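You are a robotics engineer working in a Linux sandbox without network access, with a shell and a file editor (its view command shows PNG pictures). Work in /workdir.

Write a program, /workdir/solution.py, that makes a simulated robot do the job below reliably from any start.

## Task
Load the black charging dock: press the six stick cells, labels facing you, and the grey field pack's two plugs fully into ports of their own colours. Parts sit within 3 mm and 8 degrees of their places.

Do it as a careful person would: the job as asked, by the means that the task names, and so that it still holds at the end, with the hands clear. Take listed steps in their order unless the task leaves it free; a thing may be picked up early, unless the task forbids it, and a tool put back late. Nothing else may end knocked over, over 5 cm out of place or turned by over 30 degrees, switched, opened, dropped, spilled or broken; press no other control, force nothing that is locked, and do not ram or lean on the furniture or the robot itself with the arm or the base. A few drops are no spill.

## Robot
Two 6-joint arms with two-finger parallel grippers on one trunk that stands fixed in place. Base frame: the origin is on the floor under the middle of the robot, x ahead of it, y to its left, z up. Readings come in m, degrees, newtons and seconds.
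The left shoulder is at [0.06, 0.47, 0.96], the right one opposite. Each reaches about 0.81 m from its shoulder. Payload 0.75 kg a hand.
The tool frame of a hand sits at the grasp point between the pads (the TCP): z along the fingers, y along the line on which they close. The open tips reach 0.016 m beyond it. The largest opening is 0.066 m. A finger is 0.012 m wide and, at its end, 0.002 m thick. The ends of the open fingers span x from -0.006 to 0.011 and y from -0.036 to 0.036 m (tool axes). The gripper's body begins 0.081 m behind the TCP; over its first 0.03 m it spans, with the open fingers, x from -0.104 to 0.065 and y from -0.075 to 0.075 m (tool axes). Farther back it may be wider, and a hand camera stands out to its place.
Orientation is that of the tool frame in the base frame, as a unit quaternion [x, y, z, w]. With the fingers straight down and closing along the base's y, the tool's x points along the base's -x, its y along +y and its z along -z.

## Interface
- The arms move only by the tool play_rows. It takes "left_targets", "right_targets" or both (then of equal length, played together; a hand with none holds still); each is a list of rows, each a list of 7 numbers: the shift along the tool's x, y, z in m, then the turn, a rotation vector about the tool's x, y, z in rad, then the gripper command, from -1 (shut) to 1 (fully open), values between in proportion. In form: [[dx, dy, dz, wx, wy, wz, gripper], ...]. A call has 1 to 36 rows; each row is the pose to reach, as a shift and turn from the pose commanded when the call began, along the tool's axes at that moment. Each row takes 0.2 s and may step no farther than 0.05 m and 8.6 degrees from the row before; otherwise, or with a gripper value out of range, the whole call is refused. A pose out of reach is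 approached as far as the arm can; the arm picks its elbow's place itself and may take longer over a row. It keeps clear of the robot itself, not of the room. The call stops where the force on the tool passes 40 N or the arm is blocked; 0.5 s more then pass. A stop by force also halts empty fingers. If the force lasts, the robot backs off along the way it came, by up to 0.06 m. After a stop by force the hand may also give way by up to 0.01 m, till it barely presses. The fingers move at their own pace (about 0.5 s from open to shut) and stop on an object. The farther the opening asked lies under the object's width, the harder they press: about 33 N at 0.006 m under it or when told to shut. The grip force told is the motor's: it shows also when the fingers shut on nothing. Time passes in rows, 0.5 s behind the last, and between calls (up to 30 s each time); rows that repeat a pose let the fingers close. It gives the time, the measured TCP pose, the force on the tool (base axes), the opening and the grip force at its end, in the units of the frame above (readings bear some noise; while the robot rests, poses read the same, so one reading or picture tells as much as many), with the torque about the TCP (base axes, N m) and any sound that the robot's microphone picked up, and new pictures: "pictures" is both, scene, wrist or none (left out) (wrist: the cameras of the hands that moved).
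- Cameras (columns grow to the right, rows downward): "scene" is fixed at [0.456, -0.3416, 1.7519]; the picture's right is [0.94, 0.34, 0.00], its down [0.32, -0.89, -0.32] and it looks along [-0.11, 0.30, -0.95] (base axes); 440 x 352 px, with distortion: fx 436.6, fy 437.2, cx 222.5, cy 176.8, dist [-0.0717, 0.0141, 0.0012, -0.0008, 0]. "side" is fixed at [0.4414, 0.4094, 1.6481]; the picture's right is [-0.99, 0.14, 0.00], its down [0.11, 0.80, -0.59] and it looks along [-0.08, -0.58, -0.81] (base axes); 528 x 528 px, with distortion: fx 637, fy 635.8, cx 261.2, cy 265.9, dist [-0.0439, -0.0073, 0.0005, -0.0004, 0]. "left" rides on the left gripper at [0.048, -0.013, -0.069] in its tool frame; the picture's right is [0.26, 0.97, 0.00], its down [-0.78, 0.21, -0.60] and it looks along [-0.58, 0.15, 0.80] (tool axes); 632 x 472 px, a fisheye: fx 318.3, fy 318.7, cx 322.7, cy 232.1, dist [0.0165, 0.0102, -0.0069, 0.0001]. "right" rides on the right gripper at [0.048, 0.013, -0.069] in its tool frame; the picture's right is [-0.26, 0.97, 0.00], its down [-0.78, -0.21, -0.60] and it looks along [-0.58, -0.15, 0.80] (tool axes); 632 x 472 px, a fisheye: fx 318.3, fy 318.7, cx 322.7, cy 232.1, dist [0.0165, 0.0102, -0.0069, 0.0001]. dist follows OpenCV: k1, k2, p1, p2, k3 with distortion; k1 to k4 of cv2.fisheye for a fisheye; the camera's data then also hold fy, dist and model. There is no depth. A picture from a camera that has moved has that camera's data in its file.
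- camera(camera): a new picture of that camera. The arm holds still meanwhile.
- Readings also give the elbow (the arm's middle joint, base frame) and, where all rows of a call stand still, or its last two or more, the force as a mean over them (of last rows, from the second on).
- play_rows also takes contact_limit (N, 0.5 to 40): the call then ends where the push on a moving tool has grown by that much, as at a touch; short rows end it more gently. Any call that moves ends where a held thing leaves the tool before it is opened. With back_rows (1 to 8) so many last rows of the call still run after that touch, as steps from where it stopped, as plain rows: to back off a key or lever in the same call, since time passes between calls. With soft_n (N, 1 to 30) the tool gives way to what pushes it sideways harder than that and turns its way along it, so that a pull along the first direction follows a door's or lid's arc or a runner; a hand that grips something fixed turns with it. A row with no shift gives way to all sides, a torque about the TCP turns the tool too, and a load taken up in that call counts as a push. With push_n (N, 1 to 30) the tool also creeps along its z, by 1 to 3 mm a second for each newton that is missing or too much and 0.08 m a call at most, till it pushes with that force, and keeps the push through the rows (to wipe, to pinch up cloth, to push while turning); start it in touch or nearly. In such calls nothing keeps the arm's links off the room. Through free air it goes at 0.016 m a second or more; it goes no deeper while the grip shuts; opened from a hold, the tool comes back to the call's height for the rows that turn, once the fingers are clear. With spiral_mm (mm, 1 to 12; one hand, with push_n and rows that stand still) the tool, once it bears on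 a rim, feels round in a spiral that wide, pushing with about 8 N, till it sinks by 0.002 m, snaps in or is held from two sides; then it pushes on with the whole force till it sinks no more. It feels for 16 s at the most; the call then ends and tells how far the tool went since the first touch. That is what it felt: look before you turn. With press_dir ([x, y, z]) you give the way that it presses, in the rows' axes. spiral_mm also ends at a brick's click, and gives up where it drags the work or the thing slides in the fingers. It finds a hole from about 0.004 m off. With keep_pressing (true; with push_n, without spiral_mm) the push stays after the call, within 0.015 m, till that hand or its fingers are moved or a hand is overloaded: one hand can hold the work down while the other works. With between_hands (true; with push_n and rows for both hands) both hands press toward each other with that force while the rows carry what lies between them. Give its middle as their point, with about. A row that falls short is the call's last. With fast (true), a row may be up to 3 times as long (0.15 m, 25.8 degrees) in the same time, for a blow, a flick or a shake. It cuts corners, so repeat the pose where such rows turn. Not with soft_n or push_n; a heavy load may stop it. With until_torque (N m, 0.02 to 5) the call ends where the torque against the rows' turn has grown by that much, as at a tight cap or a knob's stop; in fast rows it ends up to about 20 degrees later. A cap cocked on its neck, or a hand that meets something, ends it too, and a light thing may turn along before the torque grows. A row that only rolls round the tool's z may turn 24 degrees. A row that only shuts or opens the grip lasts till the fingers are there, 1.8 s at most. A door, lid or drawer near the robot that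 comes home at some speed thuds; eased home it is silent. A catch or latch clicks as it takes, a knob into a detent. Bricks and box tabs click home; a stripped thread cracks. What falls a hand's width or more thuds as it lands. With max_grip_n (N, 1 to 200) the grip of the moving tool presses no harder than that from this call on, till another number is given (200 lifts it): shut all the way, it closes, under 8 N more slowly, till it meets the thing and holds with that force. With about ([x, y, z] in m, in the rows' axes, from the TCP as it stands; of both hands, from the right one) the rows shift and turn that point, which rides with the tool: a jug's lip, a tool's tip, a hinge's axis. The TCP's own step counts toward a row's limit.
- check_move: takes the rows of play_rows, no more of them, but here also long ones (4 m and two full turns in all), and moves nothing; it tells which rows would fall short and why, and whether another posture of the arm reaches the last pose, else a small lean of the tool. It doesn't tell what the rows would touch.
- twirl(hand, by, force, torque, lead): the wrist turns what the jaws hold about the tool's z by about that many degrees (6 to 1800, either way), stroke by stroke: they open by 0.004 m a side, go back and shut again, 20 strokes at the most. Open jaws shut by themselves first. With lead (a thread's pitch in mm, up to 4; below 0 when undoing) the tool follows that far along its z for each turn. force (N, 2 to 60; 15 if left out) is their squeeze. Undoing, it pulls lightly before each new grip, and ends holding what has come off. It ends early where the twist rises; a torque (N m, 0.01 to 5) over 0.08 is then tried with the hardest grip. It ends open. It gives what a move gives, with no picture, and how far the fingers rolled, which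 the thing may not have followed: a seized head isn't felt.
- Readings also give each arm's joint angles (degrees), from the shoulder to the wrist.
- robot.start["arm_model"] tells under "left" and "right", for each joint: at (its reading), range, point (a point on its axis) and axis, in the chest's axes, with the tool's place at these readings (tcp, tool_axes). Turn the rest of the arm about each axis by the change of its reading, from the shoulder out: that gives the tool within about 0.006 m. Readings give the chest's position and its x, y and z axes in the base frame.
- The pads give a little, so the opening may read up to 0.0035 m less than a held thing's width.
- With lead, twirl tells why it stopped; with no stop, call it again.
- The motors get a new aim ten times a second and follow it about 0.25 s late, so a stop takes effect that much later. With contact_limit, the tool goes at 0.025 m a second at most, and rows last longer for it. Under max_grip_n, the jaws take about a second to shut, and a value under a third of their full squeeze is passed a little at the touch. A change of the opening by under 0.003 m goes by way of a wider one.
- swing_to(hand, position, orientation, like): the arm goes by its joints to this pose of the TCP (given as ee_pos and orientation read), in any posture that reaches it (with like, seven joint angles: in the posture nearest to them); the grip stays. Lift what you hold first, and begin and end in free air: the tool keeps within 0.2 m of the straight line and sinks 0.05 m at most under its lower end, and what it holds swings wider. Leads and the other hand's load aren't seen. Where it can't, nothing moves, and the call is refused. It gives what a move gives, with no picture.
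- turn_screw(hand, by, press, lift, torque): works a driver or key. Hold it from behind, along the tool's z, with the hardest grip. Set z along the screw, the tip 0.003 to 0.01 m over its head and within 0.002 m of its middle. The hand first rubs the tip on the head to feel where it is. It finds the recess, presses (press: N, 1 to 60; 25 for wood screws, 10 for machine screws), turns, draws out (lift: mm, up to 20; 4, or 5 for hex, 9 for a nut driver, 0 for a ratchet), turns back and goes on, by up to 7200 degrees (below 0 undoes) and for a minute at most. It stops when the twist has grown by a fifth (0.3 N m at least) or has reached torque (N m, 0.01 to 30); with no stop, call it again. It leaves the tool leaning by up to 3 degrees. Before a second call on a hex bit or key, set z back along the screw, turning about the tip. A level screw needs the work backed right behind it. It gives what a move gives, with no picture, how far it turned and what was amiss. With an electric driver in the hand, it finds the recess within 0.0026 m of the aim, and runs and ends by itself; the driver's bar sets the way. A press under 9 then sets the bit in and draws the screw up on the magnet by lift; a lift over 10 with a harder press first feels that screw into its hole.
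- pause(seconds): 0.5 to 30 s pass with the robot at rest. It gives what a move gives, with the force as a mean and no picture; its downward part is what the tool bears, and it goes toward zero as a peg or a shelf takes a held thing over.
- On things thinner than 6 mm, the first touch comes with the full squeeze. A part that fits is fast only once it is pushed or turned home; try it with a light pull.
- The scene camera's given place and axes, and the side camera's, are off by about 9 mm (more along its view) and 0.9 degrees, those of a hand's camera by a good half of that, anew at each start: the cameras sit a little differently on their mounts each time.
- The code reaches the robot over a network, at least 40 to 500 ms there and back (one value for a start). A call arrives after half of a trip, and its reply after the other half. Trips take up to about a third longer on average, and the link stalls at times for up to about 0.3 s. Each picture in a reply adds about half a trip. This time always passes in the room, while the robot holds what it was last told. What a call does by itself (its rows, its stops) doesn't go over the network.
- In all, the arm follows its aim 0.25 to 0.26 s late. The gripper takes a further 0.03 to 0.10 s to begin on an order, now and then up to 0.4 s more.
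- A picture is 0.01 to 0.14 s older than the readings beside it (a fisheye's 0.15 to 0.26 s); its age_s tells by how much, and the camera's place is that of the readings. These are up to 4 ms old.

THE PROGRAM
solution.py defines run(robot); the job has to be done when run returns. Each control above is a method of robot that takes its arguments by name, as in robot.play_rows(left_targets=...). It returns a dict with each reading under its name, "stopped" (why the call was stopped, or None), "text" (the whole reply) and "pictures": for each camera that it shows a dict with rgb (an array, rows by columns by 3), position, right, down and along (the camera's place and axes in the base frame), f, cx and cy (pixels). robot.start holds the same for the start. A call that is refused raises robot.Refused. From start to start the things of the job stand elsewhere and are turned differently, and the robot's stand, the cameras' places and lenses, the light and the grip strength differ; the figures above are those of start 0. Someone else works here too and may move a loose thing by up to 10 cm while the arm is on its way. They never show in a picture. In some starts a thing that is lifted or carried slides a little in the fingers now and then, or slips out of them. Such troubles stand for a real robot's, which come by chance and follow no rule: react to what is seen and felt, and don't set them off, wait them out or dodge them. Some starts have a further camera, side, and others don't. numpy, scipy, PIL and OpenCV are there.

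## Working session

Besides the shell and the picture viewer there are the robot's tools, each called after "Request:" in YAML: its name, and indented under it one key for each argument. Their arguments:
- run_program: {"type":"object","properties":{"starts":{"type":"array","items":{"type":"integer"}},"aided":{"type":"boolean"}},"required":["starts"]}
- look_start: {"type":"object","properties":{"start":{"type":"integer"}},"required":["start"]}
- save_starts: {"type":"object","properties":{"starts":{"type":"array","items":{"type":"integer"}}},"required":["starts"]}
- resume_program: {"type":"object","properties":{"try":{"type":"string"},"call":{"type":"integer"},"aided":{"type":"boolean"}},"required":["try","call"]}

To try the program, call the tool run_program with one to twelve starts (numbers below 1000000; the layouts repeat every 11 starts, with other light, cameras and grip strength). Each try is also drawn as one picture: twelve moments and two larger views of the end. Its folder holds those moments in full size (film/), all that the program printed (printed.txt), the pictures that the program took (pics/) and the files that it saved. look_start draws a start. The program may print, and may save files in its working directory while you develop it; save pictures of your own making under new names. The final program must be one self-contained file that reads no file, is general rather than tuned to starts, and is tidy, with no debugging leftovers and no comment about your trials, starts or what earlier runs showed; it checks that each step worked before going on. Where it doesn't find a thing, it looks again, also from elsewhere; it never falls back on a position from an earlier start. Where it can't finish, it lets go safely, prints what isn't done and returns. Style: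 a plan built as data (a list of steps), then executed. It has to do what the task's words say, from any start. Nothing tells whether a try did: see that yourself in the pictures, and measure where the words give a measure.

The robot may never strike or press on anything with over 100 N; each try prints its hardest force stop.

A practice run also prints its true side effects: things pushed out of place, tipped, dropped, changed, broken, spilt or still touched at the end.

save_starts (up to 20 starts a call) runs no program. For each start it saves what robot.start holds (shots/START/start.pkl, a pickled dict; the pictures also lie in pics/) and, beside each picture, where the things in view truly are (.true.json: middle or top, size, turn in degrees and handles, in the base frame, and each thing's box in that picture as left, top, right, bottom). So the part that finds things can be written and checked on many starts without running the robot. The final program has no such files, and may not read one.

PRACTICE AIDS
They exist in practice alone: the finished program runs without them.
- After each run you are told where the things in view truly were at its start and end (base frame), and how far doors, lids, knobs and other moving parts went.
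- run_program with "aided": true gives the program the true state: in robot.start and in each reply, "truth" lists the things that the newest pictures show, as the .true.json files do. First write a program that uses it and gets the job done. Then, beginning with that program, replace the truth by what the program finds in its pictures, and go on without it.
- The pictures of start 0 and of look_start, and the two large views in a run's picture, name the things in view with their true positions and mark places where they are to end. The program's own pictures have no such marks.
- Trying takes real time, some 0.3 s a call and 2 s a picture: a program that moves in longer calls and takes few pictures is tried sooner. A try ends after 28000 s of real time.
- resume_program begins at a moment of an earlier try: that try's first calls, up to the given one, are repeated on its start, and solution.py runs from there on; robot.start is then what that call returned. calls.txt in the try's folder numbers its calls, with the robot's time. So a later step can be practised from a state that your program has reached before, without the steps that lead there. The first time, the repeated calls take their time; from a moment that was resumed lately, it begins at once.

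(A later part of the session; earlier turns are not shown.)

```bash
cd /workdir; ls -la . src dev; wc -l src/*.py; cat mk.sh
```

```text
.:
total 144
drwxr-xr-x 10 agent agent  4096 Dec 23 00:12 .
drwxr-xr-x 22 root  root   4096 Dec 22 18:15 ..
drwxr-xr-x  2 agent agent  4096 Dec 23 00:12 dev
-rwxr-xr-x  1 agent agent   143 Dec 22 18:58 mk.sh
-rw-r--r--  1 agent agent   764 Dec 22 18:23 mont.py
drwxr-xr-x  2 agent agent  4096 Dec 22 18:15 pics
drwxr-xr-x 27 agent agent  4096 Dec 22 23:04 runs
drwxr-xr-x 22 agent agent  4096 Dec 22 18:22 shots
-rw-r--r--  1 agent agent 86323 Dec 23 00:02 solution.py
drwxr-xr-x  2 agent agent  4096 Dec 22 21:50 src
drwxr-xr-x  2 agent agent  4096 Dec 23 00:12 src_v1
drwxr-xr-x  3 agent agent  4096 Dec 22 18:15 start0
drwxr-xr-x  2 agent agent  4096 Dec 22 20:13 v

dev:
total 168
drwxr-xr-x  2 agent agent 4096 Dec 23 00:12 .
drwxr-xr-x 10 agent agent 4096 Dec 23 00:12 ..
-rw-r--r--  1 agent agent 7543 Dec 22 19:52 ba.py
-rw-r--r--  1 agent agent 2187 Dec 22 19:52 ba2.py
-rw-r--r--  1 agent agent 1807 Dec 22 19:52 base0.py
-rw-r--r--  1 agent agent 1462 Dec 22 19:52 e1.py
-rw-r--r--  1 agent agent 2018 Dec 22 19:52 e2.py
-rw-r--r--  1 agent agent 2033 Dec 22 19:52 e3.py
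-rw-r--r--  1 agent agent  682 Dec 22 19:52 f1.py
-rw-r--r--  1 agent agent  381 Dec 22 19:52 fv.py
-rw-r--r--  1 agent agent 1222 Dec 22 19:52 geo.py
-rw-r--r--  1 agent agent 4599 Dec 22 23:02 hooks.py
-rw-r--r--  1 agent agent 1159 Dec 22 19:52 kin0.py
-rw-r--r--  1 agent agent 1464 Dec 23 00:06 lh.py
-rw-r--r--  1 agent agent 1173 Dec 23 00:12 lib.py
-rw-r--r--  1 agent agent 1986 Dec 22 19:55 lp.py
-rw-r--r--  1 agent agent 2088 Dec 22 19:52 m1.py
-rw-r--r--  1 agent agent 1438 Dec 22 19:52 m2.py
-rw-r--r--  1 agent agent 3317 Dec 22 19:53 m3.py
-rw-r--r--  1 agent agent 1460 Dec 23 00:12 pc.py
-rw-r--r--  1 agent agent 1173 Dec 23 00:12 pt.py
-rw-r--r--  1 agent agent  729 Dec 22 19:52 pv.py
-rw-r--r--  1 agent agent 1610 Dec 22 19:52 r1.py
-rw-r--r--  1 agent agent  715 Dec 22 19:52 r2.py
-rw-r--r--  1 agent agent 1452 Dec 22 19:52 rs.py
-rw-r--r--  1 agent agent  624 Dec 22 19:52 show.py
-rw-r--r--  1 agent agent 1183 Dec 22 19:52 sv.py
-rw-r--r--  1 agent agent  963 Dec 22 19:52 t1.py
-rw-r--r--  1 agent agent  970 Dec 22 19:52 t2.py
-rw-r--r--  1 agent agent  709 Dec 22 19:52 t3.py
-rw-r--r--  1 agent agent  481 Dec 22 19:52 t4.py
-rw-r--r--  1 agent agent 1119 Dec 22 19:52 t5.py
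-rw-r--r--  1 agent agent 1650 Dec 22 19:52 t6.py
-rw-r--r--  1 agent agent 1058 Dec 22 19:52 t7.py
-rw-r--r--  1 agent agent 2656 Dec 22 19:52 t8.py
-rw-r--r--  1 agent agent  843 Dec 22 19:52 t9.py
-rw-r--r--  1 agent agent 2589 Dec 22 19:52 x1.py
-rw-r--r--  1 agent agent 1746 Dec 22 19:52 x2.py
-rw-r--r--  1 agent agent 1682 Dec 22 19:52 x3.py
-rw-r--r--  1 agent agent  627 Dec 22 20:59 x4.py

src:
total 104
drwxr-xr-x  2 agent agent  4096 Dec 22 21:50 .
drwxr-xr-x 10 agent agent  4096 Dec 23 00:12 ..
-rw-r--r--  1 agent agent  4074 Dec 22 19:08 s0_geometry.py
-rw-r--r--  1 agent agent 16085 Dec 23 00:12 s1_vision.py
-rw-r--r--  1 agent agent  9380 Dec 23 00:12 s2_shapes.py
-rw-r--r--  1 agent agent 10919 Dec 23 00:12 s3_arm.py
-rw-r--r--  1 agent agent 12145 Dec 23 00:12 s4_bench.py
-rw-r--r--  1 agent agent  6883 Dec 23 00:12 s5_survey.py
-rw-r--r--  1 agent agent 10435 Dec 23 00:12 s6_loose.py
-rw-r--r--  1 agent agent  7741 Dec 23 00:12 s7_planner.py
-rw-r--r--  1 agent agent 11783 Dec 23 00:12 s8_steps.py
  132 src/s0_geometry.py
  309 src/s1_vision.py
  165 src/s2_shapes.py
  223 src/s3_arm.py
  220 src/s4_bench.py
  141 src/s5_survey.py
  182 src/s6_loose.py
  123 src/s7_planner.py
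  252 src/s8_steps.py
 1747 total
#!/bin/sh
# mk.sh [experiment file] : development build
cd /workdir; cat src/s*.py $1 dev/hooks.py > solution.py; python3 -c "import solution"
```

```bash
cd /workdir; cat src/s0*.py src/s1*.py src/s2*.py
```

```text
"""Load the charging dock: six stick cells, then the field pack's two plugs.

Lengths are in millimetres.  The bench frame lies on the table under the dock's first port,
with y along the row of ports and z up.  A part's frame lies at the end of its nose, with z
along the part, y across its width and x through its thickness; a cell's label faces -x.
"""
import copy
import functools
import heapq
import itertools
from collections import namedtuple

import cv2
import numpy as np
from scipy.spatial import cKDTree
from scipy.spatial.transform import Rotation


class Setback(Exception):
    """A step did not work out."""


# ---------------------------------------------------------------- geometry

X, Y, Z = np.eye(3)


def frame(rotation=np.eye(3), place=(0, 0, 0)):
    pose = np.eye(4)
    pose[:3, :3], pose[:3, 3] = rotation, place
    return pose


def shift(x, y, z):
    return frame(place=(x, y, z))


def twist(vector):
    """The pose made of a rotation vector and a shift."""
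    return frame(cv2.Rodrigues(np.array(vector[:3], float))[0], vector[3:])


def untwist(pose):
    return np.r_[Rotation.from_matrix(pose[:3, :3]).as_rotvec(), pose[:3, 3]]


def spin(axis, degrees):
    return twist(np.r_[np.multiply(axis, np.radians(degrees)), 0, 0, 0])


def level(x, y, z, yaw):
    return twist((0, 0, yaw, x, y, z))


def tilted(heading, tilt):
    """A tool that points down, raised by tilt toward heading, with its camera on the low side."""
    return spin(Z, heading) @ spin(Y, 180 - tilt)


def inverse(pose):
    return frame(pose[:3, :3].T, -pose[:3, 3] @ pose[:3, :3])


def carry(pose, points):
    return np.asarray(points) @ pose[:3, :3].T + pose[:3, 3]


def unit(vectors):
    return vectors / (np.linalg.norm(vectors, axis=-1, keepdims=True) + 1e-12)


def nearest_rotation(matrix):
    u, _, vt = np.linalg.svd(matrix)
    return u @ vt


def lean_of(pose):
    return np.degrees(np.arccos(np.clip(pose[2, 2], -1, 1)))


def heading_of(pose):
    return np.degrees(np.arctan2(pose[1, 0] - pose[0, 1], pose[0, 0] + pose[1, 1]))


def grid(*axes):
    return np.stack(np.meshgrid(*axes, indexing='ij'), -1).reshape(-1, len(axes))


def span(low, high, step):
    return np.linspace(low, high, max(2, int(np.ceil((high - low) / step)) + 1))


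class Box(namedtuple('Box', 'pose low high')):
    def moved(self, pose):
        return Box(pose @ self.pose, self.low, self.high)

    def grown(self, margin):
        return Box(self.pose, np.subtract(self.low, margin), np.add(self.high, margin))

    def distance(self, points):
        local = carry(inverse(self.pose), points)
        out = np.maximum(self.low - local, local - self.high)
        return np.linalg.norm(np.maximum(out, 0), axis=1) + np.minimum(out.max(1), 0)

    def entry(self, eye, points):
        """What share of the way from the eye to each point lies before the box; inf for a miss."""
        start, ends = carry(inverse(self.pose), eye), carry(inverse(self.pose), points)
        rays = ends - start + 1e-9
        a, b = (self.low - start) / rays, (self.high - start) / rays
        enter, leave = np.minimum(a, b).max(1), np.maximum(a, b).min(1)
        return np.where((enter < leave) & (leave > 0), enter, np.inf)

    def skin(self, step):
        points = grid(*[span(a, b, step) for a, b in zip(self.low, self.high)])
        outer = (np.isclose(points, self.low) | np.isclose(points, self.high)).any(1)
        return carry(self.pose, points[outer])


def block(low, high):
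    return Box(np.eye(4), np.array(low, float), np.array(high, float))


def gaps(points, boxes, far=40.0):
    """The least distance from the points to each box, up to far."""
    found = []
    for box in boxes:
        middle = carry(box.pose, np.add(box.low, box.high) / 2)
        reach = np.abs(box.pose[:3, :3]) @ np.subtract(box.high, box.low) / 2 + far
        near = points[np.abs(points[:, 2] - middle[2]) < reach[2]]
        near = near[(np.abs(near[:, :2] - middle[:2]) < reach[:2]).all(1)]
        found.append(box.distance(near).min(initial=far))
    return np.array(found)


# ---------------------------------------------------------------- pictures and edge fitting

# An edge sample holds its point, tangent, outward direction, tone (the weights of red, green,
# blue and their maximum that are higher inside; all zero for any change of colour), two
# normals that must both face the camera, and the least cosine for the first of them.
POINT, TANGENT, OUTWARD, TONE = slice(0, 3), slice(3, 6), slice(6, 9), slice(9, 13)
FIRST, SECOND, SLANT = slice(13, 16), slice(16, 19), 19

ANY = np.zeros(4)
LIGHT = np.array([0.33, 0.34, 0.33, 0])
VIVID = np.array([0, 0, 0, 1.0])
WOOD = np.array([1.5, 0.8, -2.6, 0])
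YELLOW = np.array([0.6, 0.6, -1.2, 0])
HUE = {'red': np.array([1.2, -1.2, 0, 0]), 'blue': np.array([-1.2, 0, 1.2, 0])}


def edge(a, b, outward, tone, step, trim, first, second, slant):
    a, b = np.array(a, float), np.array(b, float)
    length = np.linalg.norm(b - a)
    if length < 2 * trim:
        return np.zeros((0, 20))
    along = span(trim, length - trim, step)
    rest = np.r_[unit(b - a), outward, tone, first, second, slant]
    return np.c_[a + np.outer(along, unit(b - a)), np.tile(rest, (len(along), 1))]


def marking(corners, normal, tone, step, trim):
    """The edges of a flat patch, its corners counter-clockwise about its normal."""
    corners = np.array(corners, float)
    return np.vstack([edge(a, b, unit(np.cross(b - a, normal)), tone, step, trim, normal, normal, 0.15)
                      for a, b in zip(corners, np.roll(corners, -1, 0))])


def ridge(a, b, one, other, tone, step, trim, crease):
    """The edge between two faces, wherever it shows as an outline or, if wanted, as a crease."""
    sights = [(one, -other), (other, -one)] + [(one, other)] * crease
    return np.vstack([edge(a, b, unit(one + other) if k < 2 else other - one, tone if k < 2 else ANY, step, trim, *normals, 0.0)
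                      for k, normals in enumerate(sights)])


def seam(corners, tone, step):
    """The line round a prism below which it has a tone."""
    return np.vstack([edge(a, b, Z, tone, step, 1.2, *[unit(np.cross(b - a, Z))] * 2, 0.2)
                      for a, b in zip(corners, np.roll(corners, -1, 0))])


def outline(thickness, width, z=0.0, bevel=0.0, key=None):
    """A level rectangle with bevelled corners; key is the bevel at its -y end."""
    x, y, key = thickness / 2, width / 2, bevel if key is None else key
    corners = [(x, y - bevel), (x - bevel, y), (bevel - x, y), (-x, y - bevel),
               (-x, key - y), (key - x, -y), (x - key, -y), (x, key - y)]
    return np.array([(*c, z) for c, d in zip(corners, corners[1:] + corners[:1]) if c != d])


def prism(base, height, tone, step, trim, parts=('sides', 'top', 'bottom'), creases=False):
    """The edges of an upright prism."""
    ends = np.roll(base, -1, 0)
    normals = unit(np.cross(ends - base, Z))
    found = []
    for a, b, normal, before in zip(base, ends, normals, np.roll(normals, 1, 0)):
        if 'sides' in parts:
            found.append(ridge(a, a + height * Z, normal, before, tone, step, trim, creases))
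        if 'top' in parts:
            found.append(ridge(a + height * Z, b + height * Z, normal, Z, tone, step, trim, creases))
        if 'bottom' in parts:
            found.append(ridge(a, b, normal, -Z, tone, step, trim, False))
    return np.vstack(found)


def moved_edges(pose, edges):
    edges = edges.copy()
    edges[:, POINT] = carry(pose, edges[:, POINT])
    for part in (TANGENT, OUTWARD, FIRST, SECOND):
        edges[:, part] = edges[:, part] @ pose[:3, :3].T
    return edges


def sample(image, pixels):
    flat = np.asarray(pixels, np.float32).reshape(-1, 2)
    padded = np.zeros((-(-max(len(flat), 1) // 1024) * 1024, 2), np.float32)
    padded[:len(flat)] = flat
    values = cv2.remap(image, padded.reshape(-1, 1024, 2), None, cv2.INTER_LINEAR,
                       borderMode=cv2.BORDER_REPLICATE)
    return values.reshape(len(padded), -1)[:len(flat)].reshape(*np.shape(pixels)[:-1], *image.shape[2:])


def contrast(inside, outside, tones):
    """How strongly pairs of colours differ in the way that the tones expect."""
    step = inside - outside
    signed = (step * tones).sum(-1)
    return np.where(tones.any(-1), signed, np.linalg.norm(step[..., :3], axis=-1) * 0.6)


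class View:
    """A picture with its lens, the camera's pose and a mask of what the hand hides."""

    def __init__(self, picture):
        rgb = picture['rgb'].astype(np.float32)
        self.image = np.dstack([rgb, rgb.max(2)])
        self.lens = {key: value for key, value in picture.items() if key != 'rgb'}
        axes = np.array([picture['right'], picture['down'], picture['along']], float).T
        self.pose = frame(nearest_rotation(axes), np.array(picture['position']) * 1000)
        self.rim = np.ones(rgb.shape[:2], np.uint8)
        self.rim[4:-4, 4:-4] = 0
        if picture.get('model') == 'fisheye':
            rows, columns = np.indices(self.rim.shape)
            self.rim[np.hypot(columns - picture['cx'], rows - picture['cy']) > 1.09 * picture['f']] = 1
        self.mask = self.rim.copy()

    def pixels(self, points):
        """Where points given in the camera's frame show."""
        lens = self.lens
        k = lens.get('dist', np.zeros(5))
        x, y, z = np.moveaxis(points, -1, 0)
        if lens.get('model') == 'fisheye':
            radius = np.hypot(x, y) + 1e-9
            angle = np.minimum(np.arctan2(radius, z), 1.5)
            s = angle ** 2
            gain = angle * (1 + s * (k[0] + s * (k[1] + s * (k[2] + s * k[3])))) / radius
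            u, v = x * gain, y * gain
        else:
            x, y = np.clip(np.array([x, y]) / np.maximum(z, 1), -1.2, 1.2)
            s = x * x + y * y
            gain = 1 + s * (k[0] + s * (k[1] + s * k[4]))
            u = x * gain + 2 * k[2] * x * y + k[3] * (s + 2 * x * x)
            v = y * gain + k[2] * (s + 2 * y * y) + 2 * k[3] * x * y
        return np.stack([lens['f'] * u + lens['cx'], lens.get('fy', lens['f']) * v + lens['cy']], -1)

    def project(self, points):
        return self.pixels(carry(inverse(self.pose), points))

    def shows(self, pixels):
        return sample(self.mask, pixels) == 0

    def cover(self, points):
        """Mask the hull of points given in the camera's frame."""
        hull = cv2.convexHull(np.round(self.pixels(points)).astype(np.int32))
        cv2.fillConvexPoly(self.mask, hull, 1)
        cv2.polylines(self.mask, [hull], True, 1, 5)

    def without(self, boxes):
        """A copy with these boxes masked."""
        view = copy.copy(self)
        view.mask = self.mask.copy()
        for box in boxes:
            view.cover(carry(inverse(self.pose), box.skin(15)))
        return view

    def visible(self, edges, pose):
        """The edges that show with their frame at pose in the camera's, their pixels and normals."""
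        seen = moved_edges(pose, edges)
        points = seen[:, POINT]
        pixels, back = self.pixels(points), unit(-points)
        tangents = self.pixels(points + 0.1 * seen[:, TANGENT]) - pixels
        normals = unit(tangents[:, ::-1] * (1, -1))
        outward = self.pixels(points + 0.1 * seen[:, OUTWARD]) - pixels
        normals *= np.sign((normals * outward).sum(1))[:, None]
        keep = (((back * seen[:, FIRST]).sum(1) > seen[:, SLANT]) & ((back * seen[:, SECOND]).sum(1) > 0)
                & self.shows(pixels))
        return edges[keep], pixels[keep], normals[keep]

    def match(self, edges, pose, radius):
        """Seek each visible edge across itself: points, pixels found, normals, and the number sought."""
        edges, pixels, normals = self.visible(edges, pose)
        offsets = np.arange(-radius - 1, radius + 1.01, 0.5)
        lines = pixels[:, None] + offsets[:, None] * normals[:, None]
        sideways = (normals[:, ::-1] * (1, -1))[:, None]
        profiles = sum(sample(self.image, lines + k * sideways) for k in (-1, 0, 1)) / 3
        slopes = contrast(profiles[:, :-2], profiles[:, 2:], edges[:, None, TONE])
        slopes /= profiles[..., 3].max(1, keepdims=True) + 15
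        peaks = (slopes[:, 1:-1] >= slopes[:, :-2]) & (slopes[:, 1:-1] >= slopes[:, 2:])
        worth = np.minimum(slopes[:, 1:-1], 0.25) * peaks * np.exp(-0.5 * (offsets[2:-2] / (radius + 0.5)) ** 2)
        rows, best = np.arange(len(edges)), worth.argmax(1) + 1
        a, b, c = (slopes[rows, best + k] for k in (-1, 0, 1))
        good = peaks[rows, best - 1] & (b > 0.045)
        found = offsets[best + 1] + 0.25 * (a - c) / np.minimum(a - 2 * b + c, -1e-6)
        return edges[good, POINT], (pixels + found[:, None] * normals)[good], normals[good], len(edges)


# A target ties edges to a view; place(x) is the pose of their frame in the camera's for the state x.
Target = namedtuple('Target', 'view edges place')
Fit = namedtuple('Fit', 'state spread hits sought')


def agreement(result):
    """The share of the edges sought that a fit found, marked down where they are few."""
    return result.hits.sum() / (result.sought.sum() + 8)


def slopes_of(function, x, spread):
    """The derivative of a function along the columns of spread."""
    here = function(x)
    return here, np.stack([(function(x + 0.01 * column) - here) * 100 for column in spread.T], -1)


def best_apart(scores, places, gap, count):
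    """The indices of the best scores whose places lie a gap apart."""
    order, kept = np.argsort(-scores), []
    while len(order) and len(kept) < count:
        kept.append(order[0])
        order = order[np.linalg.norm(places[order] - places[order[0]], axis=1) > gap]
    return kept


def search(targets, x, spread, count):
    """The states near x, within about three spreads, at which the edges agree best with the views."""
    seen = []
    for view, edges, place in targets:
        edges, _, normals = view.visible(edges, place(x))
        thin = slice(None, None, 1 + len(edges) // 150)
        seen += [(view, edges[thin], normals[thin], place)] * bool(len(edges))
    if sum(len(edges) for _, edges, _, _ in seen) < 12:
        return []
    pixels, slopes = slopes_of(lambda y: np.vstack([view.pixels(carry(place(y), edges[:, POINT]))
                                                    for view, edges, _, place in seen]), x, spread)
    _, sizes, ways = np.linalg.svd(slopes.reshape(-1, spread.shape[1]) / np.sqrt(len(pixels)), full_matrices=False)
    step, chance = 2.0, np.random.default_rng(0)
    while np.prod(2 * (3 * sizes // step) + 1) > 4000:
        step *= 1.1
    trials = grid(*[np.arange(-n, n + 1) * step / (size + 1e-9)
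                    for size, n in zip(sizes[:6], 3 * sizes // step)]) @ ways[:6]
    while True:
        scores, first, scale = -0.1 * (trials ** 2).sum(1), 0, max(step, 1.8)
        for view, edges, normals, _ in seen:
            image, rows = cv2.GaussianBlur(view.image, (0, 0), 0.45 * scale), slice(first, first + len(edges))
            spots = pixels[rows] + np.moveaxis(slopes[rows] @ trials.T, -1, 0)
            inside, outside = (sample(image, spots + k * scale * normals) for k in (-0.7, 0.7))
            brightness = np.maximum(inside[..., 3], outside[..., 3]) + 15
            scores += np.clip(contrast(inside, outside, edges[:, TONE]) / brightness, -0.3, 0.14 * scale ** 0.7).sum(1)
            first += len(edges)
        trials = trials[best_apart(scores, trials @ ways.T * sizes, 1.5 * scale, 12 if step > 1.5 else count)]
        if step <= 1.5:
            return [x + spread @ trial for trial in trials]
        step *= 0.6
        scatter = chance.normal(size=(80, len(sizes))) * np.minimum(0.7 * step / (sizes + 1e-9), 0.7) @ ways
        trials = (trials[:, None] + np.vstack([0 * ways[0], scatter])).reshape(-1, len(sizes))


def fit(targets, mean, spread, start, radii=(5, 3, 2, 2)):
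    """Fit a state to the edges, given its prior mean and the root of its covariance."""
    own = np.linalg.lstsq(spread, start - mean, rcond=None)[0]
    identity = np.eye(len(own))
    for radius in radii:
        matches = [view.match(edges, place(mean + spread @ own), radius) for view, edges, place in targets]

        def misses(x):
            return np.concatenate([((view.pixels(carry(place(x), points)) - found) * normals).sum(1)
                                   for (view, _, place), (points, found, normals, _) in zip(targets, matches)])

        miss, slopes = slopes_of(misses, mean + spread @ own, spread)
        for _ in range(5):
            weights = 0.3 / ((0.22 * radius) ** 2 + miss ** 2)
            normal = slopes.T @ (slopes * weights[:, None]) + identity
            change = -np.linalg.solve(normal, slopes.T @ (weights * miss) + own)
            own, miss = own + change, miss + slopes @ change
    close = np.split(np.abs(misses(mean + spread @ own)) < 0.9, np.cumsum([len(m[0]) for m in matches])[:-1])
    return Fit(mean + spread @ own, spread @ np.linalg.cholesky(np.linalg.inv(normal)),
               np.array([c.sum() for c in close]), np.array([m[3] for m in matches]))


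def track(targets, mean, spread, start=None, count=3, roam=None):
    """Search, then fit from the best few places and keep the fit that most edges agree with."""
    start = mean if start is None else start
    starts = [start] + search(targets, start, spread if roam is None else roam, count)
    return max((fit(targets, mean, spread, x) for x in starts), key=agreement)


def tints(image):
    """How much of each tint every pixel has, from 0 to 1; white is a little cooler than the table."""
    red, green, blue, top = np.moveaxis(image, -1, 0)
    total, light = top + 12, top / np.percentile(top, 80)
    redness, warmth = (red - np.maximum(green, blue)) / total, cv2.GaussianBlur((red - blue) / total, (0, 0), 0.8)
    table = np.nonzero(light[:240] > 0.6)
    coolness = np.median(warmth[table]) - warmth
    return {'white': np.clip(np.minimum(coolness - 0.01, 0.2 - coolness) / 0.05, 0, 1) * np.clip(light * 8 - 2, 0, 1),
            'rosy': np.clip((redness - np.median(redness[table]) - 0.08) / 0.12, 0, 1),
            'red': np.clip((redness - 0.2) / 0.2, 0, 1),
            'blue': np.clip(((blue - 0.7 * red - 0.3 * green) / total - 0.22) / 0.2, 0, 1),
            'yellow': np.clip(((np.minimum(red, 1.2 * green) - blue) / total - 0.42) / 0.15, 0, 1),
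            'wood': np.clip(((np.minimum(red, 1.25 * green) - blue) / total - 0.15) / 0.12, 0, 1),
            'bright': np.clip(light * 2.5 - 0.9, 0, 1),
            'dark': np.clip(3 - light * 7, 0, 1) * np.clip(2 - (top - image[..., :3].min(-1)) / total * 6, 0, 1)}


def find(view, probes, centre, reach, lifts, step=2.5, yaws=range(-30, 31, 2)):
    """Where a level pattern of (point, tint, weight) probes fits a view best: score, x, y, z, yaw."""
    maps = tints(view.image)
    maps['coloured'] = np.maximum(maps['red'], maps['blue'])
    border = int(max(np.hypot(*point[:2]) for point, _, _ in probes) / step) + 2
    xs, ys = (c + step * np.arange(-int(r / step) - border, int(r / step) + border + 1)
              for c, r in zip(centre, reach))
    size = len(xs) - 2 * border, len(ys) - 2 * border
    best = (-np.inf,)
    for lift in lifts:
        layers = {}
        for z, tint in {(point[2], tint) for point, tint, _ in probes}:
            pixels = view.project(grid(xs, ys, [centre[2] + lift + z])).reshape(len(xs), len(ys), 2)
            layers[z, tint] = np.where(view.shows(pixels), sample(maps[tint], pixels), np.float32(0.3))
        for yaw in np.radians(yaws):
            score = np.zeros(size, np.float32)
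            spots = carry(level(0, 0, 0, yaw), [point for point, _, _ in probes])
            for (i, j, _), (point, tint, weight) in zip(border + np.round(spots / step).astype(int), probes):
                score += weight * layers[point[2], tint][i:i + size[0], j:j + size[1]]
            score = cv2.GaussianBlur(score, (0, 0), 0.8)
            i, j = np.unravel_index(score.argmax(), size)
            best = max(best, (score[i, j], xs[i + border], ys[j + border], centre[2] + lift, yaw))
    return best[0] / sum(weight for _, _, weight in probes if weight > 0), np.array(best[1:])


# ---------------------------------------------------------------- shapes of the things

DECK = 23.3                     # height of the dock's and of the rack's top
PORT_PITCH, SLOT_PITCH = 24.0, 32.0
POWER_Y, BALANCE_Y = 150.0, 180.0
SOCKET_HEIGHT = 8.0
SLOT_FLOOR = 4.0
DOCK = block((-31.8, -15.3, 0), (19.2, 194.6, DECK))
SOCKET = block((-4.2, POWER_Y - 8, DECK), (4.2, POWER_Y + 8, DECK + SOCKET_HEIGHT))
RACK = block((-16, -18, 0), (16, 245.5, DECK))
CELL = block((-3.3, -5.8, 0), (3.3, 5.8, 68))
G = dict(ct=6.8, cw=11.4, bev=1.3, top=68., tip=7., collar=14.5, tw=7., tt=4., lw=9.05, l0=29.6, l1=61.5, kt=6.5, kw=11.5,
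         sy=149.8, sw=15.8, st=8.3, sh=8.1, sk=2.55, sx=0.,
         pnt=6.1, pnw=13.6, pnk=1.6, pnl=7.5, pbt=8., pbw=15.5, pbk=2.2, pbz=21.1, pct=7.2, pcw=14.2, pcz=27.4, pr=1.7,
         bnt=3.8, bnw=10., bnl=6.8, bbt=7.6, bbw=14.6, bbz=21.8, br=0.95, lx=40.1, ly=16.8, kx=67.1, ky=21.1, kz=27.)
POWER_PLUG = block((-4, -7.8, 0), (4, 7.8, 28))
BALANCE_PLUG = block((-3.8, -7.3, 0), (3.8, 7.3, 22))
PACK = block((-22, -68, 0), (22, 68, 28))


def footprint(box):
    (x0, y0, _), (x1, y1, _) = box.low, box.high
    return np.array([(x1, y0, 0), (x1, y1, 0), (x0, y1, 0), (x0, y0, 0)])


def dock_edges():
    found = [prism(footprint(DOCK), DECK, -LIGHT, 9, 7, ('top', 'bottom')),
             prism(outline(G['st'], G['sw'], DECK, 0, G['sk']) + (G['sx'], G['sy'], 0), G['sh'], YELLOW, 4, 1.2)]
    ports = [(i * PORT_PITCH, (16.4, 19.3), (4.7, 7.9)) for i in range(6)] + [(BALANCE_Y, (16.6, 19.8), (4.6, 10.7))]
    for y, pad, hole in ports:
        found += [marking(outline(*pad, DECK) + y * Y, Z, VIVID, 4, 3.3),
                  marking(outline(*hole, DECK) + y * Y, Z, -VIVID, 4, 1.7)]
    return np.vstack(found)


def rack_edges():
    return np.vstack([prism(footprint(RACK), DECK, WOOD, 9, 4, ('top', 'bottom')),
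                      marking(outline(6.9, 14.1, DECK) + 196 * Y, Z, -LIGHT, 4, 1.7),
                      marking(outline(4.5, 10.5, DECK) + 230 * Y, Z, -LIGHT, 4, 1.7)])


def cell_edges(colour):
    face, w = -G['ct'] / 2, G['lw'] / 2
    label = [(face, w, G['l0']), (face, -w, G['l0']), (face, -w, G['l1']), (face, w, G['l1'])]
    return np.vstack([marking(label, -X, np.array([0, 1.0, 0, 0]), 2, 1.2),
                      seam(outline(G['kt'], G['kw'], G['collar']), -HUE[colour], 1.5),
                      prism(outline(G['ct'], G['cw'], G['collar'], G['bev']), G['top'] - G['collar'], ANY, 3, 1.5, ('sides', 'top')),
                      prism(outline(G['kt'], G['kw'], G['tip']), G['collar'] - G['tip'], -LIGHT, 1.5, 1.2, ('sides', 'bottom')),
                      prism(outline(G['tt'], G['tw']), G['tip'] - 2, ANY, 1.5, 1.0, ('sides', 'bottom'))])


def lead_edges(radius, z, tone):
    return prism(outline(2 * radius, 2 * radius, z, 0.6 * radius), 4.5, tone, 1.2, 1.0, ('sides',))


def power_plug_edges():
    body = outline(G['pbt'], G['pbw'], G['pnl'], 0, G['pbk'])
    return np.vstack([prism(outline(G['pnt'], G['pnw'], 0, 0, G['pnk']), G['pnl'] - 1, YELLOW, 1.2, 0.8, ('sides', 'bottom')),
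                      prism(body, G['pbz'] - G['pnl'], YELLOW, 1.5, 1.0, ('sides',)),
                      seam(outline(G['pct'], G['pcw'], G['pbz']), YELLOW, 2),
                      prism(outline(G['pct'], G['pcw'], G['pbz'], 0.6), G['pcz'] - G['pbz'], -LIGHT, 2.5, 1.2, ('sides', 'top')),
                      lead_edges(G['pr'], G['pcz'] + 3, -LIGHT)])


def balance_plug_edges():
    return np.vstack([prism(outline(G['bnt'], G['bnw']), G['bnl'] - 2, ANY, 1.2, 0.8, ('sides', 'bottom')),
                      prism(outline(G['bbt'], G['bbw'], G['bnl']), G['bbz'] - G['bnl'], ANY, 1.8, 1.2, creases=True),
                      lead_edges(G['br'], G['bbz'], HUE['red'])])


def pack_edges():
    return np.vstack([prism(outline(2 * G['ky'], 2 * G['kx']), G['kz'], ANY, 6, 3),
                      marking(outline(2 * G['ly'], 2 * G['lx'], G['kz']), Z, -LIGHT, 6, 2)])


# A shape has its edges, its box, the grasps that suit it as (height of the pinch, its depth along
# the fingers, tilts, cost), and probes along its axis as (tint, weight, heights), the first a sure one.
Shape = namedtuple('Shape', 'edges box pinches probes')
LYING = (55, 62, 70, 90, 110)
SHAPES = {colour: Shape(cell_edges(colour), CELL, [(50, 7, range(30, 61, 5), 0), (60, 10, (35, 40, 45, 50), 0.7), (58, 15.5, LYING, 1.5)],
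                        [(colour, 1, (22, 18, 26, 64)), (colour, 0.4, (35, 45, 55)), (colour, -1, (9, 75)), ('dark', 1, (10,))])
          for colour in HUE}
SHAPES['yellow'] = Shape(power_plug_edges(), POWER_PLUG, [(18, 10, range(0, 56, 5), 0), (18, 15, (35, 45) + LYING, 1.5)],
                         [('yellow', 1, (12, 3, 7, 17)), ('dark', 1, (23, 26, 31)), ('yellow', -0.7, (-6, 26)), ('red', -1, (26, 32))])
SHAPES['white'] = Shape(balance_plug_edges(), BALANCE_PLUG, [(17, 10, range(0, 56, 5), 0), (17, 15, (35, 45) + LYING, 1.5)],
                        [('rosy', 1, (23, 25, 28)), ('white', 1, (19, 17, 13, 9)), ('rosy', -1, (20, 18)), ('white', -0.5, (-8,))])

# A site on the dock, the rack or the table takes parts of the named kinds at the listed turns.
# A part's nose is over its rim at the height clear above the seat, and can only pass the height
# catch if it is in the hole.  On the table a part lies flat, with its nose toward heading.
Site = namedtuple('Site', 'name on place takes turns clear catch heading', defaults=(0, 0, None))
PLUG_SITES = [Site('the yellow port', 'dock', (0, POWER_Y - 0.2, DECK + 1.1), ('yellow',), (0,), 7.0, 7.0),
              Site('the white port', 'dock', (0, BALANCE_Y, DECK - 6.4), ('white',), (0, 180), 6.4, 6.4),
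              Site('the wide spare slot', 'rack', (0, 196, DECK - 7.0), ('yellow',), (0, 180), 7.0, 7.0),
              Site('the narrow spare slot', 'rack', (0, 230, DECK - 6.4), ('white',), (0, 180), 6.4, 6.4)]
TABLE_SITES = [Site('the table', 'table', (x, y, 6.5), kinds, (0, 180), heading=heading) for x in (-185, -76)
               for kinds, y, heading in ((tuple(HUE), 110, 90), (tuple(HUE), 40, -90), (('yellow',), 190, -90),
                                         (('yellow',), 215, 30), (('white',), 190, -90), (('white',), 215, 30))]


def dock_probes():
    ports = [i * PORT_PITCH for i in range(6)]
    return ([((x, y, DECK), 'coloured', 1.0) for x in (-5.5, 5.5) for y in ports]
            + [((x, y, DECK), 'bright', -0.4) for x in (-29, 15) for y in range(0, 181, 30)]
            + [((0, y, DECK), 'coloured', -1.0) for y in (-24, 138, BALANCE_Y)]
            + [((x, BALANCE_Y, DECK), 'bright', 1.0) for x in (-5.5, 5.5)]
            + [((0, POWER_Y, DECK + 8), 'yellow', 1.0)])


def rack_probes():
    return ([((0, i * SLOT_PITCH, z), 'coloured', 1.0) for i in range(6) for z in (27, 69)]
            + [((0, i * SLOT_PITCH, 69), 'coloured', -1.0) for i in (-1, 6)]
            + [((x, y, DECK), 'wood', 0.25) for x in (-12, 12) for y in range(-12, 241, 36)]
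            + [((x, y, DECK), 'coloured', -0.2) for x in (-12, 12) for y in (208, 240)])


def pack_probes():
    return ([((x, y, 28), 'dark', 1.0) for x in (-14, 0, 14) for y in (-38, 38)]
            + [((x, y, 28), 'dark', 0.5) for x in (-15, 15) for y in (-20, 0, 20)]
            + [((x, y, 28), 'yellow', 0.7) for x in (-6, 6) for y in range(-28, 29, 8)]
            + [((x, y, 28), tint, -0.5) for x in (-14, 0, 14) for y in (-62, -50, 50, 62) for tint in ('dark', 'wood', 'coloured')])


# The hand, in the tool's frame.  A finger is given by sections: z, least and greatest x, and
# the distances of its inner and outer side from the grip's face.
FINGER = np.array([(16, -1.2, 8.3, 0, 3), (-20, -13.7, 15.8, 3, 17.5), (-40, -20.6, 22, 5, 35), (-81, -30, 30, 5, 40)])
PALM = [block((-104, -75, -111), (65, 75, -81)), block((30, -30, -90), (65, 30, -52)), block((-70, -50, -240), (45, 50, -111))]
EYE = np.array([47.65, 0, -69.5])  # about where the camera is
PALM_POINTS = np.vstack([box.skin(step) for box, step in zip(PALM, (6.5, 6.5, 20))])


def finger_points(width, side, step):
    depths = span(FINGER[-1, 0], FINGER[0, 0], step)
    sections = np.array([np.interp(depths, FINGER[::-1, 0], FINGER[::-1, k]) for k in range(1, 5)]).T
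    return np.vstack([block((x0, width / 2 + y0, z), (x1, width / 2 + y1, z)).skin(step if z > -30 else 2 * step)
                      for z, (x0, x1, y0, y1) in zip(depths, sections)]) * (1, side, 1)


@functools.lru_cache(maxsize=None)
def hand_points(width):
    return np.vstack([PALM_POINTS] + [finger_points(width, side, 2.5) for side in (-1, 1)])


@functools.lru_cache(maxsize=None)
def hand_tree(width):
    return cKDTree(hand_points(width))


def finger_edges(width):
    found = []
    for side in (-1, 1):
        for a, b, outward in (((8.3, 0, 16), (-1.2, 0, 16), Z), ((-1.2, 0, 16), (-20.6, 5.1, -40), -X),
                              ((8.3, 3, 16), (15.8, 17.5, -20), X + 0.3 * Y)):
            a, b = (np.add((a, b), width / 2 * Y)) * (1, side, 1)
            found.append(edge(a, b, outward * (1, side, 1), -LIGHT, 2.5, 2, -Z, -Z, 0.0))
    return np.vstack(found)


def hand_camera(name):
    """The pose of a hand's camera in its tool's frame, as built."""
    s = 1 if name == 'left' else -1
    axes = [(0.256 * s, 0.9667, 0), (-0.776, 0.2056 * s, -0.5964), (-0.5765, 0.1527 * s, 0.8027)]
    return frame(nearest_rotation(np.array(axes).T), (47.65, -12.6 * s, -69.5))
```

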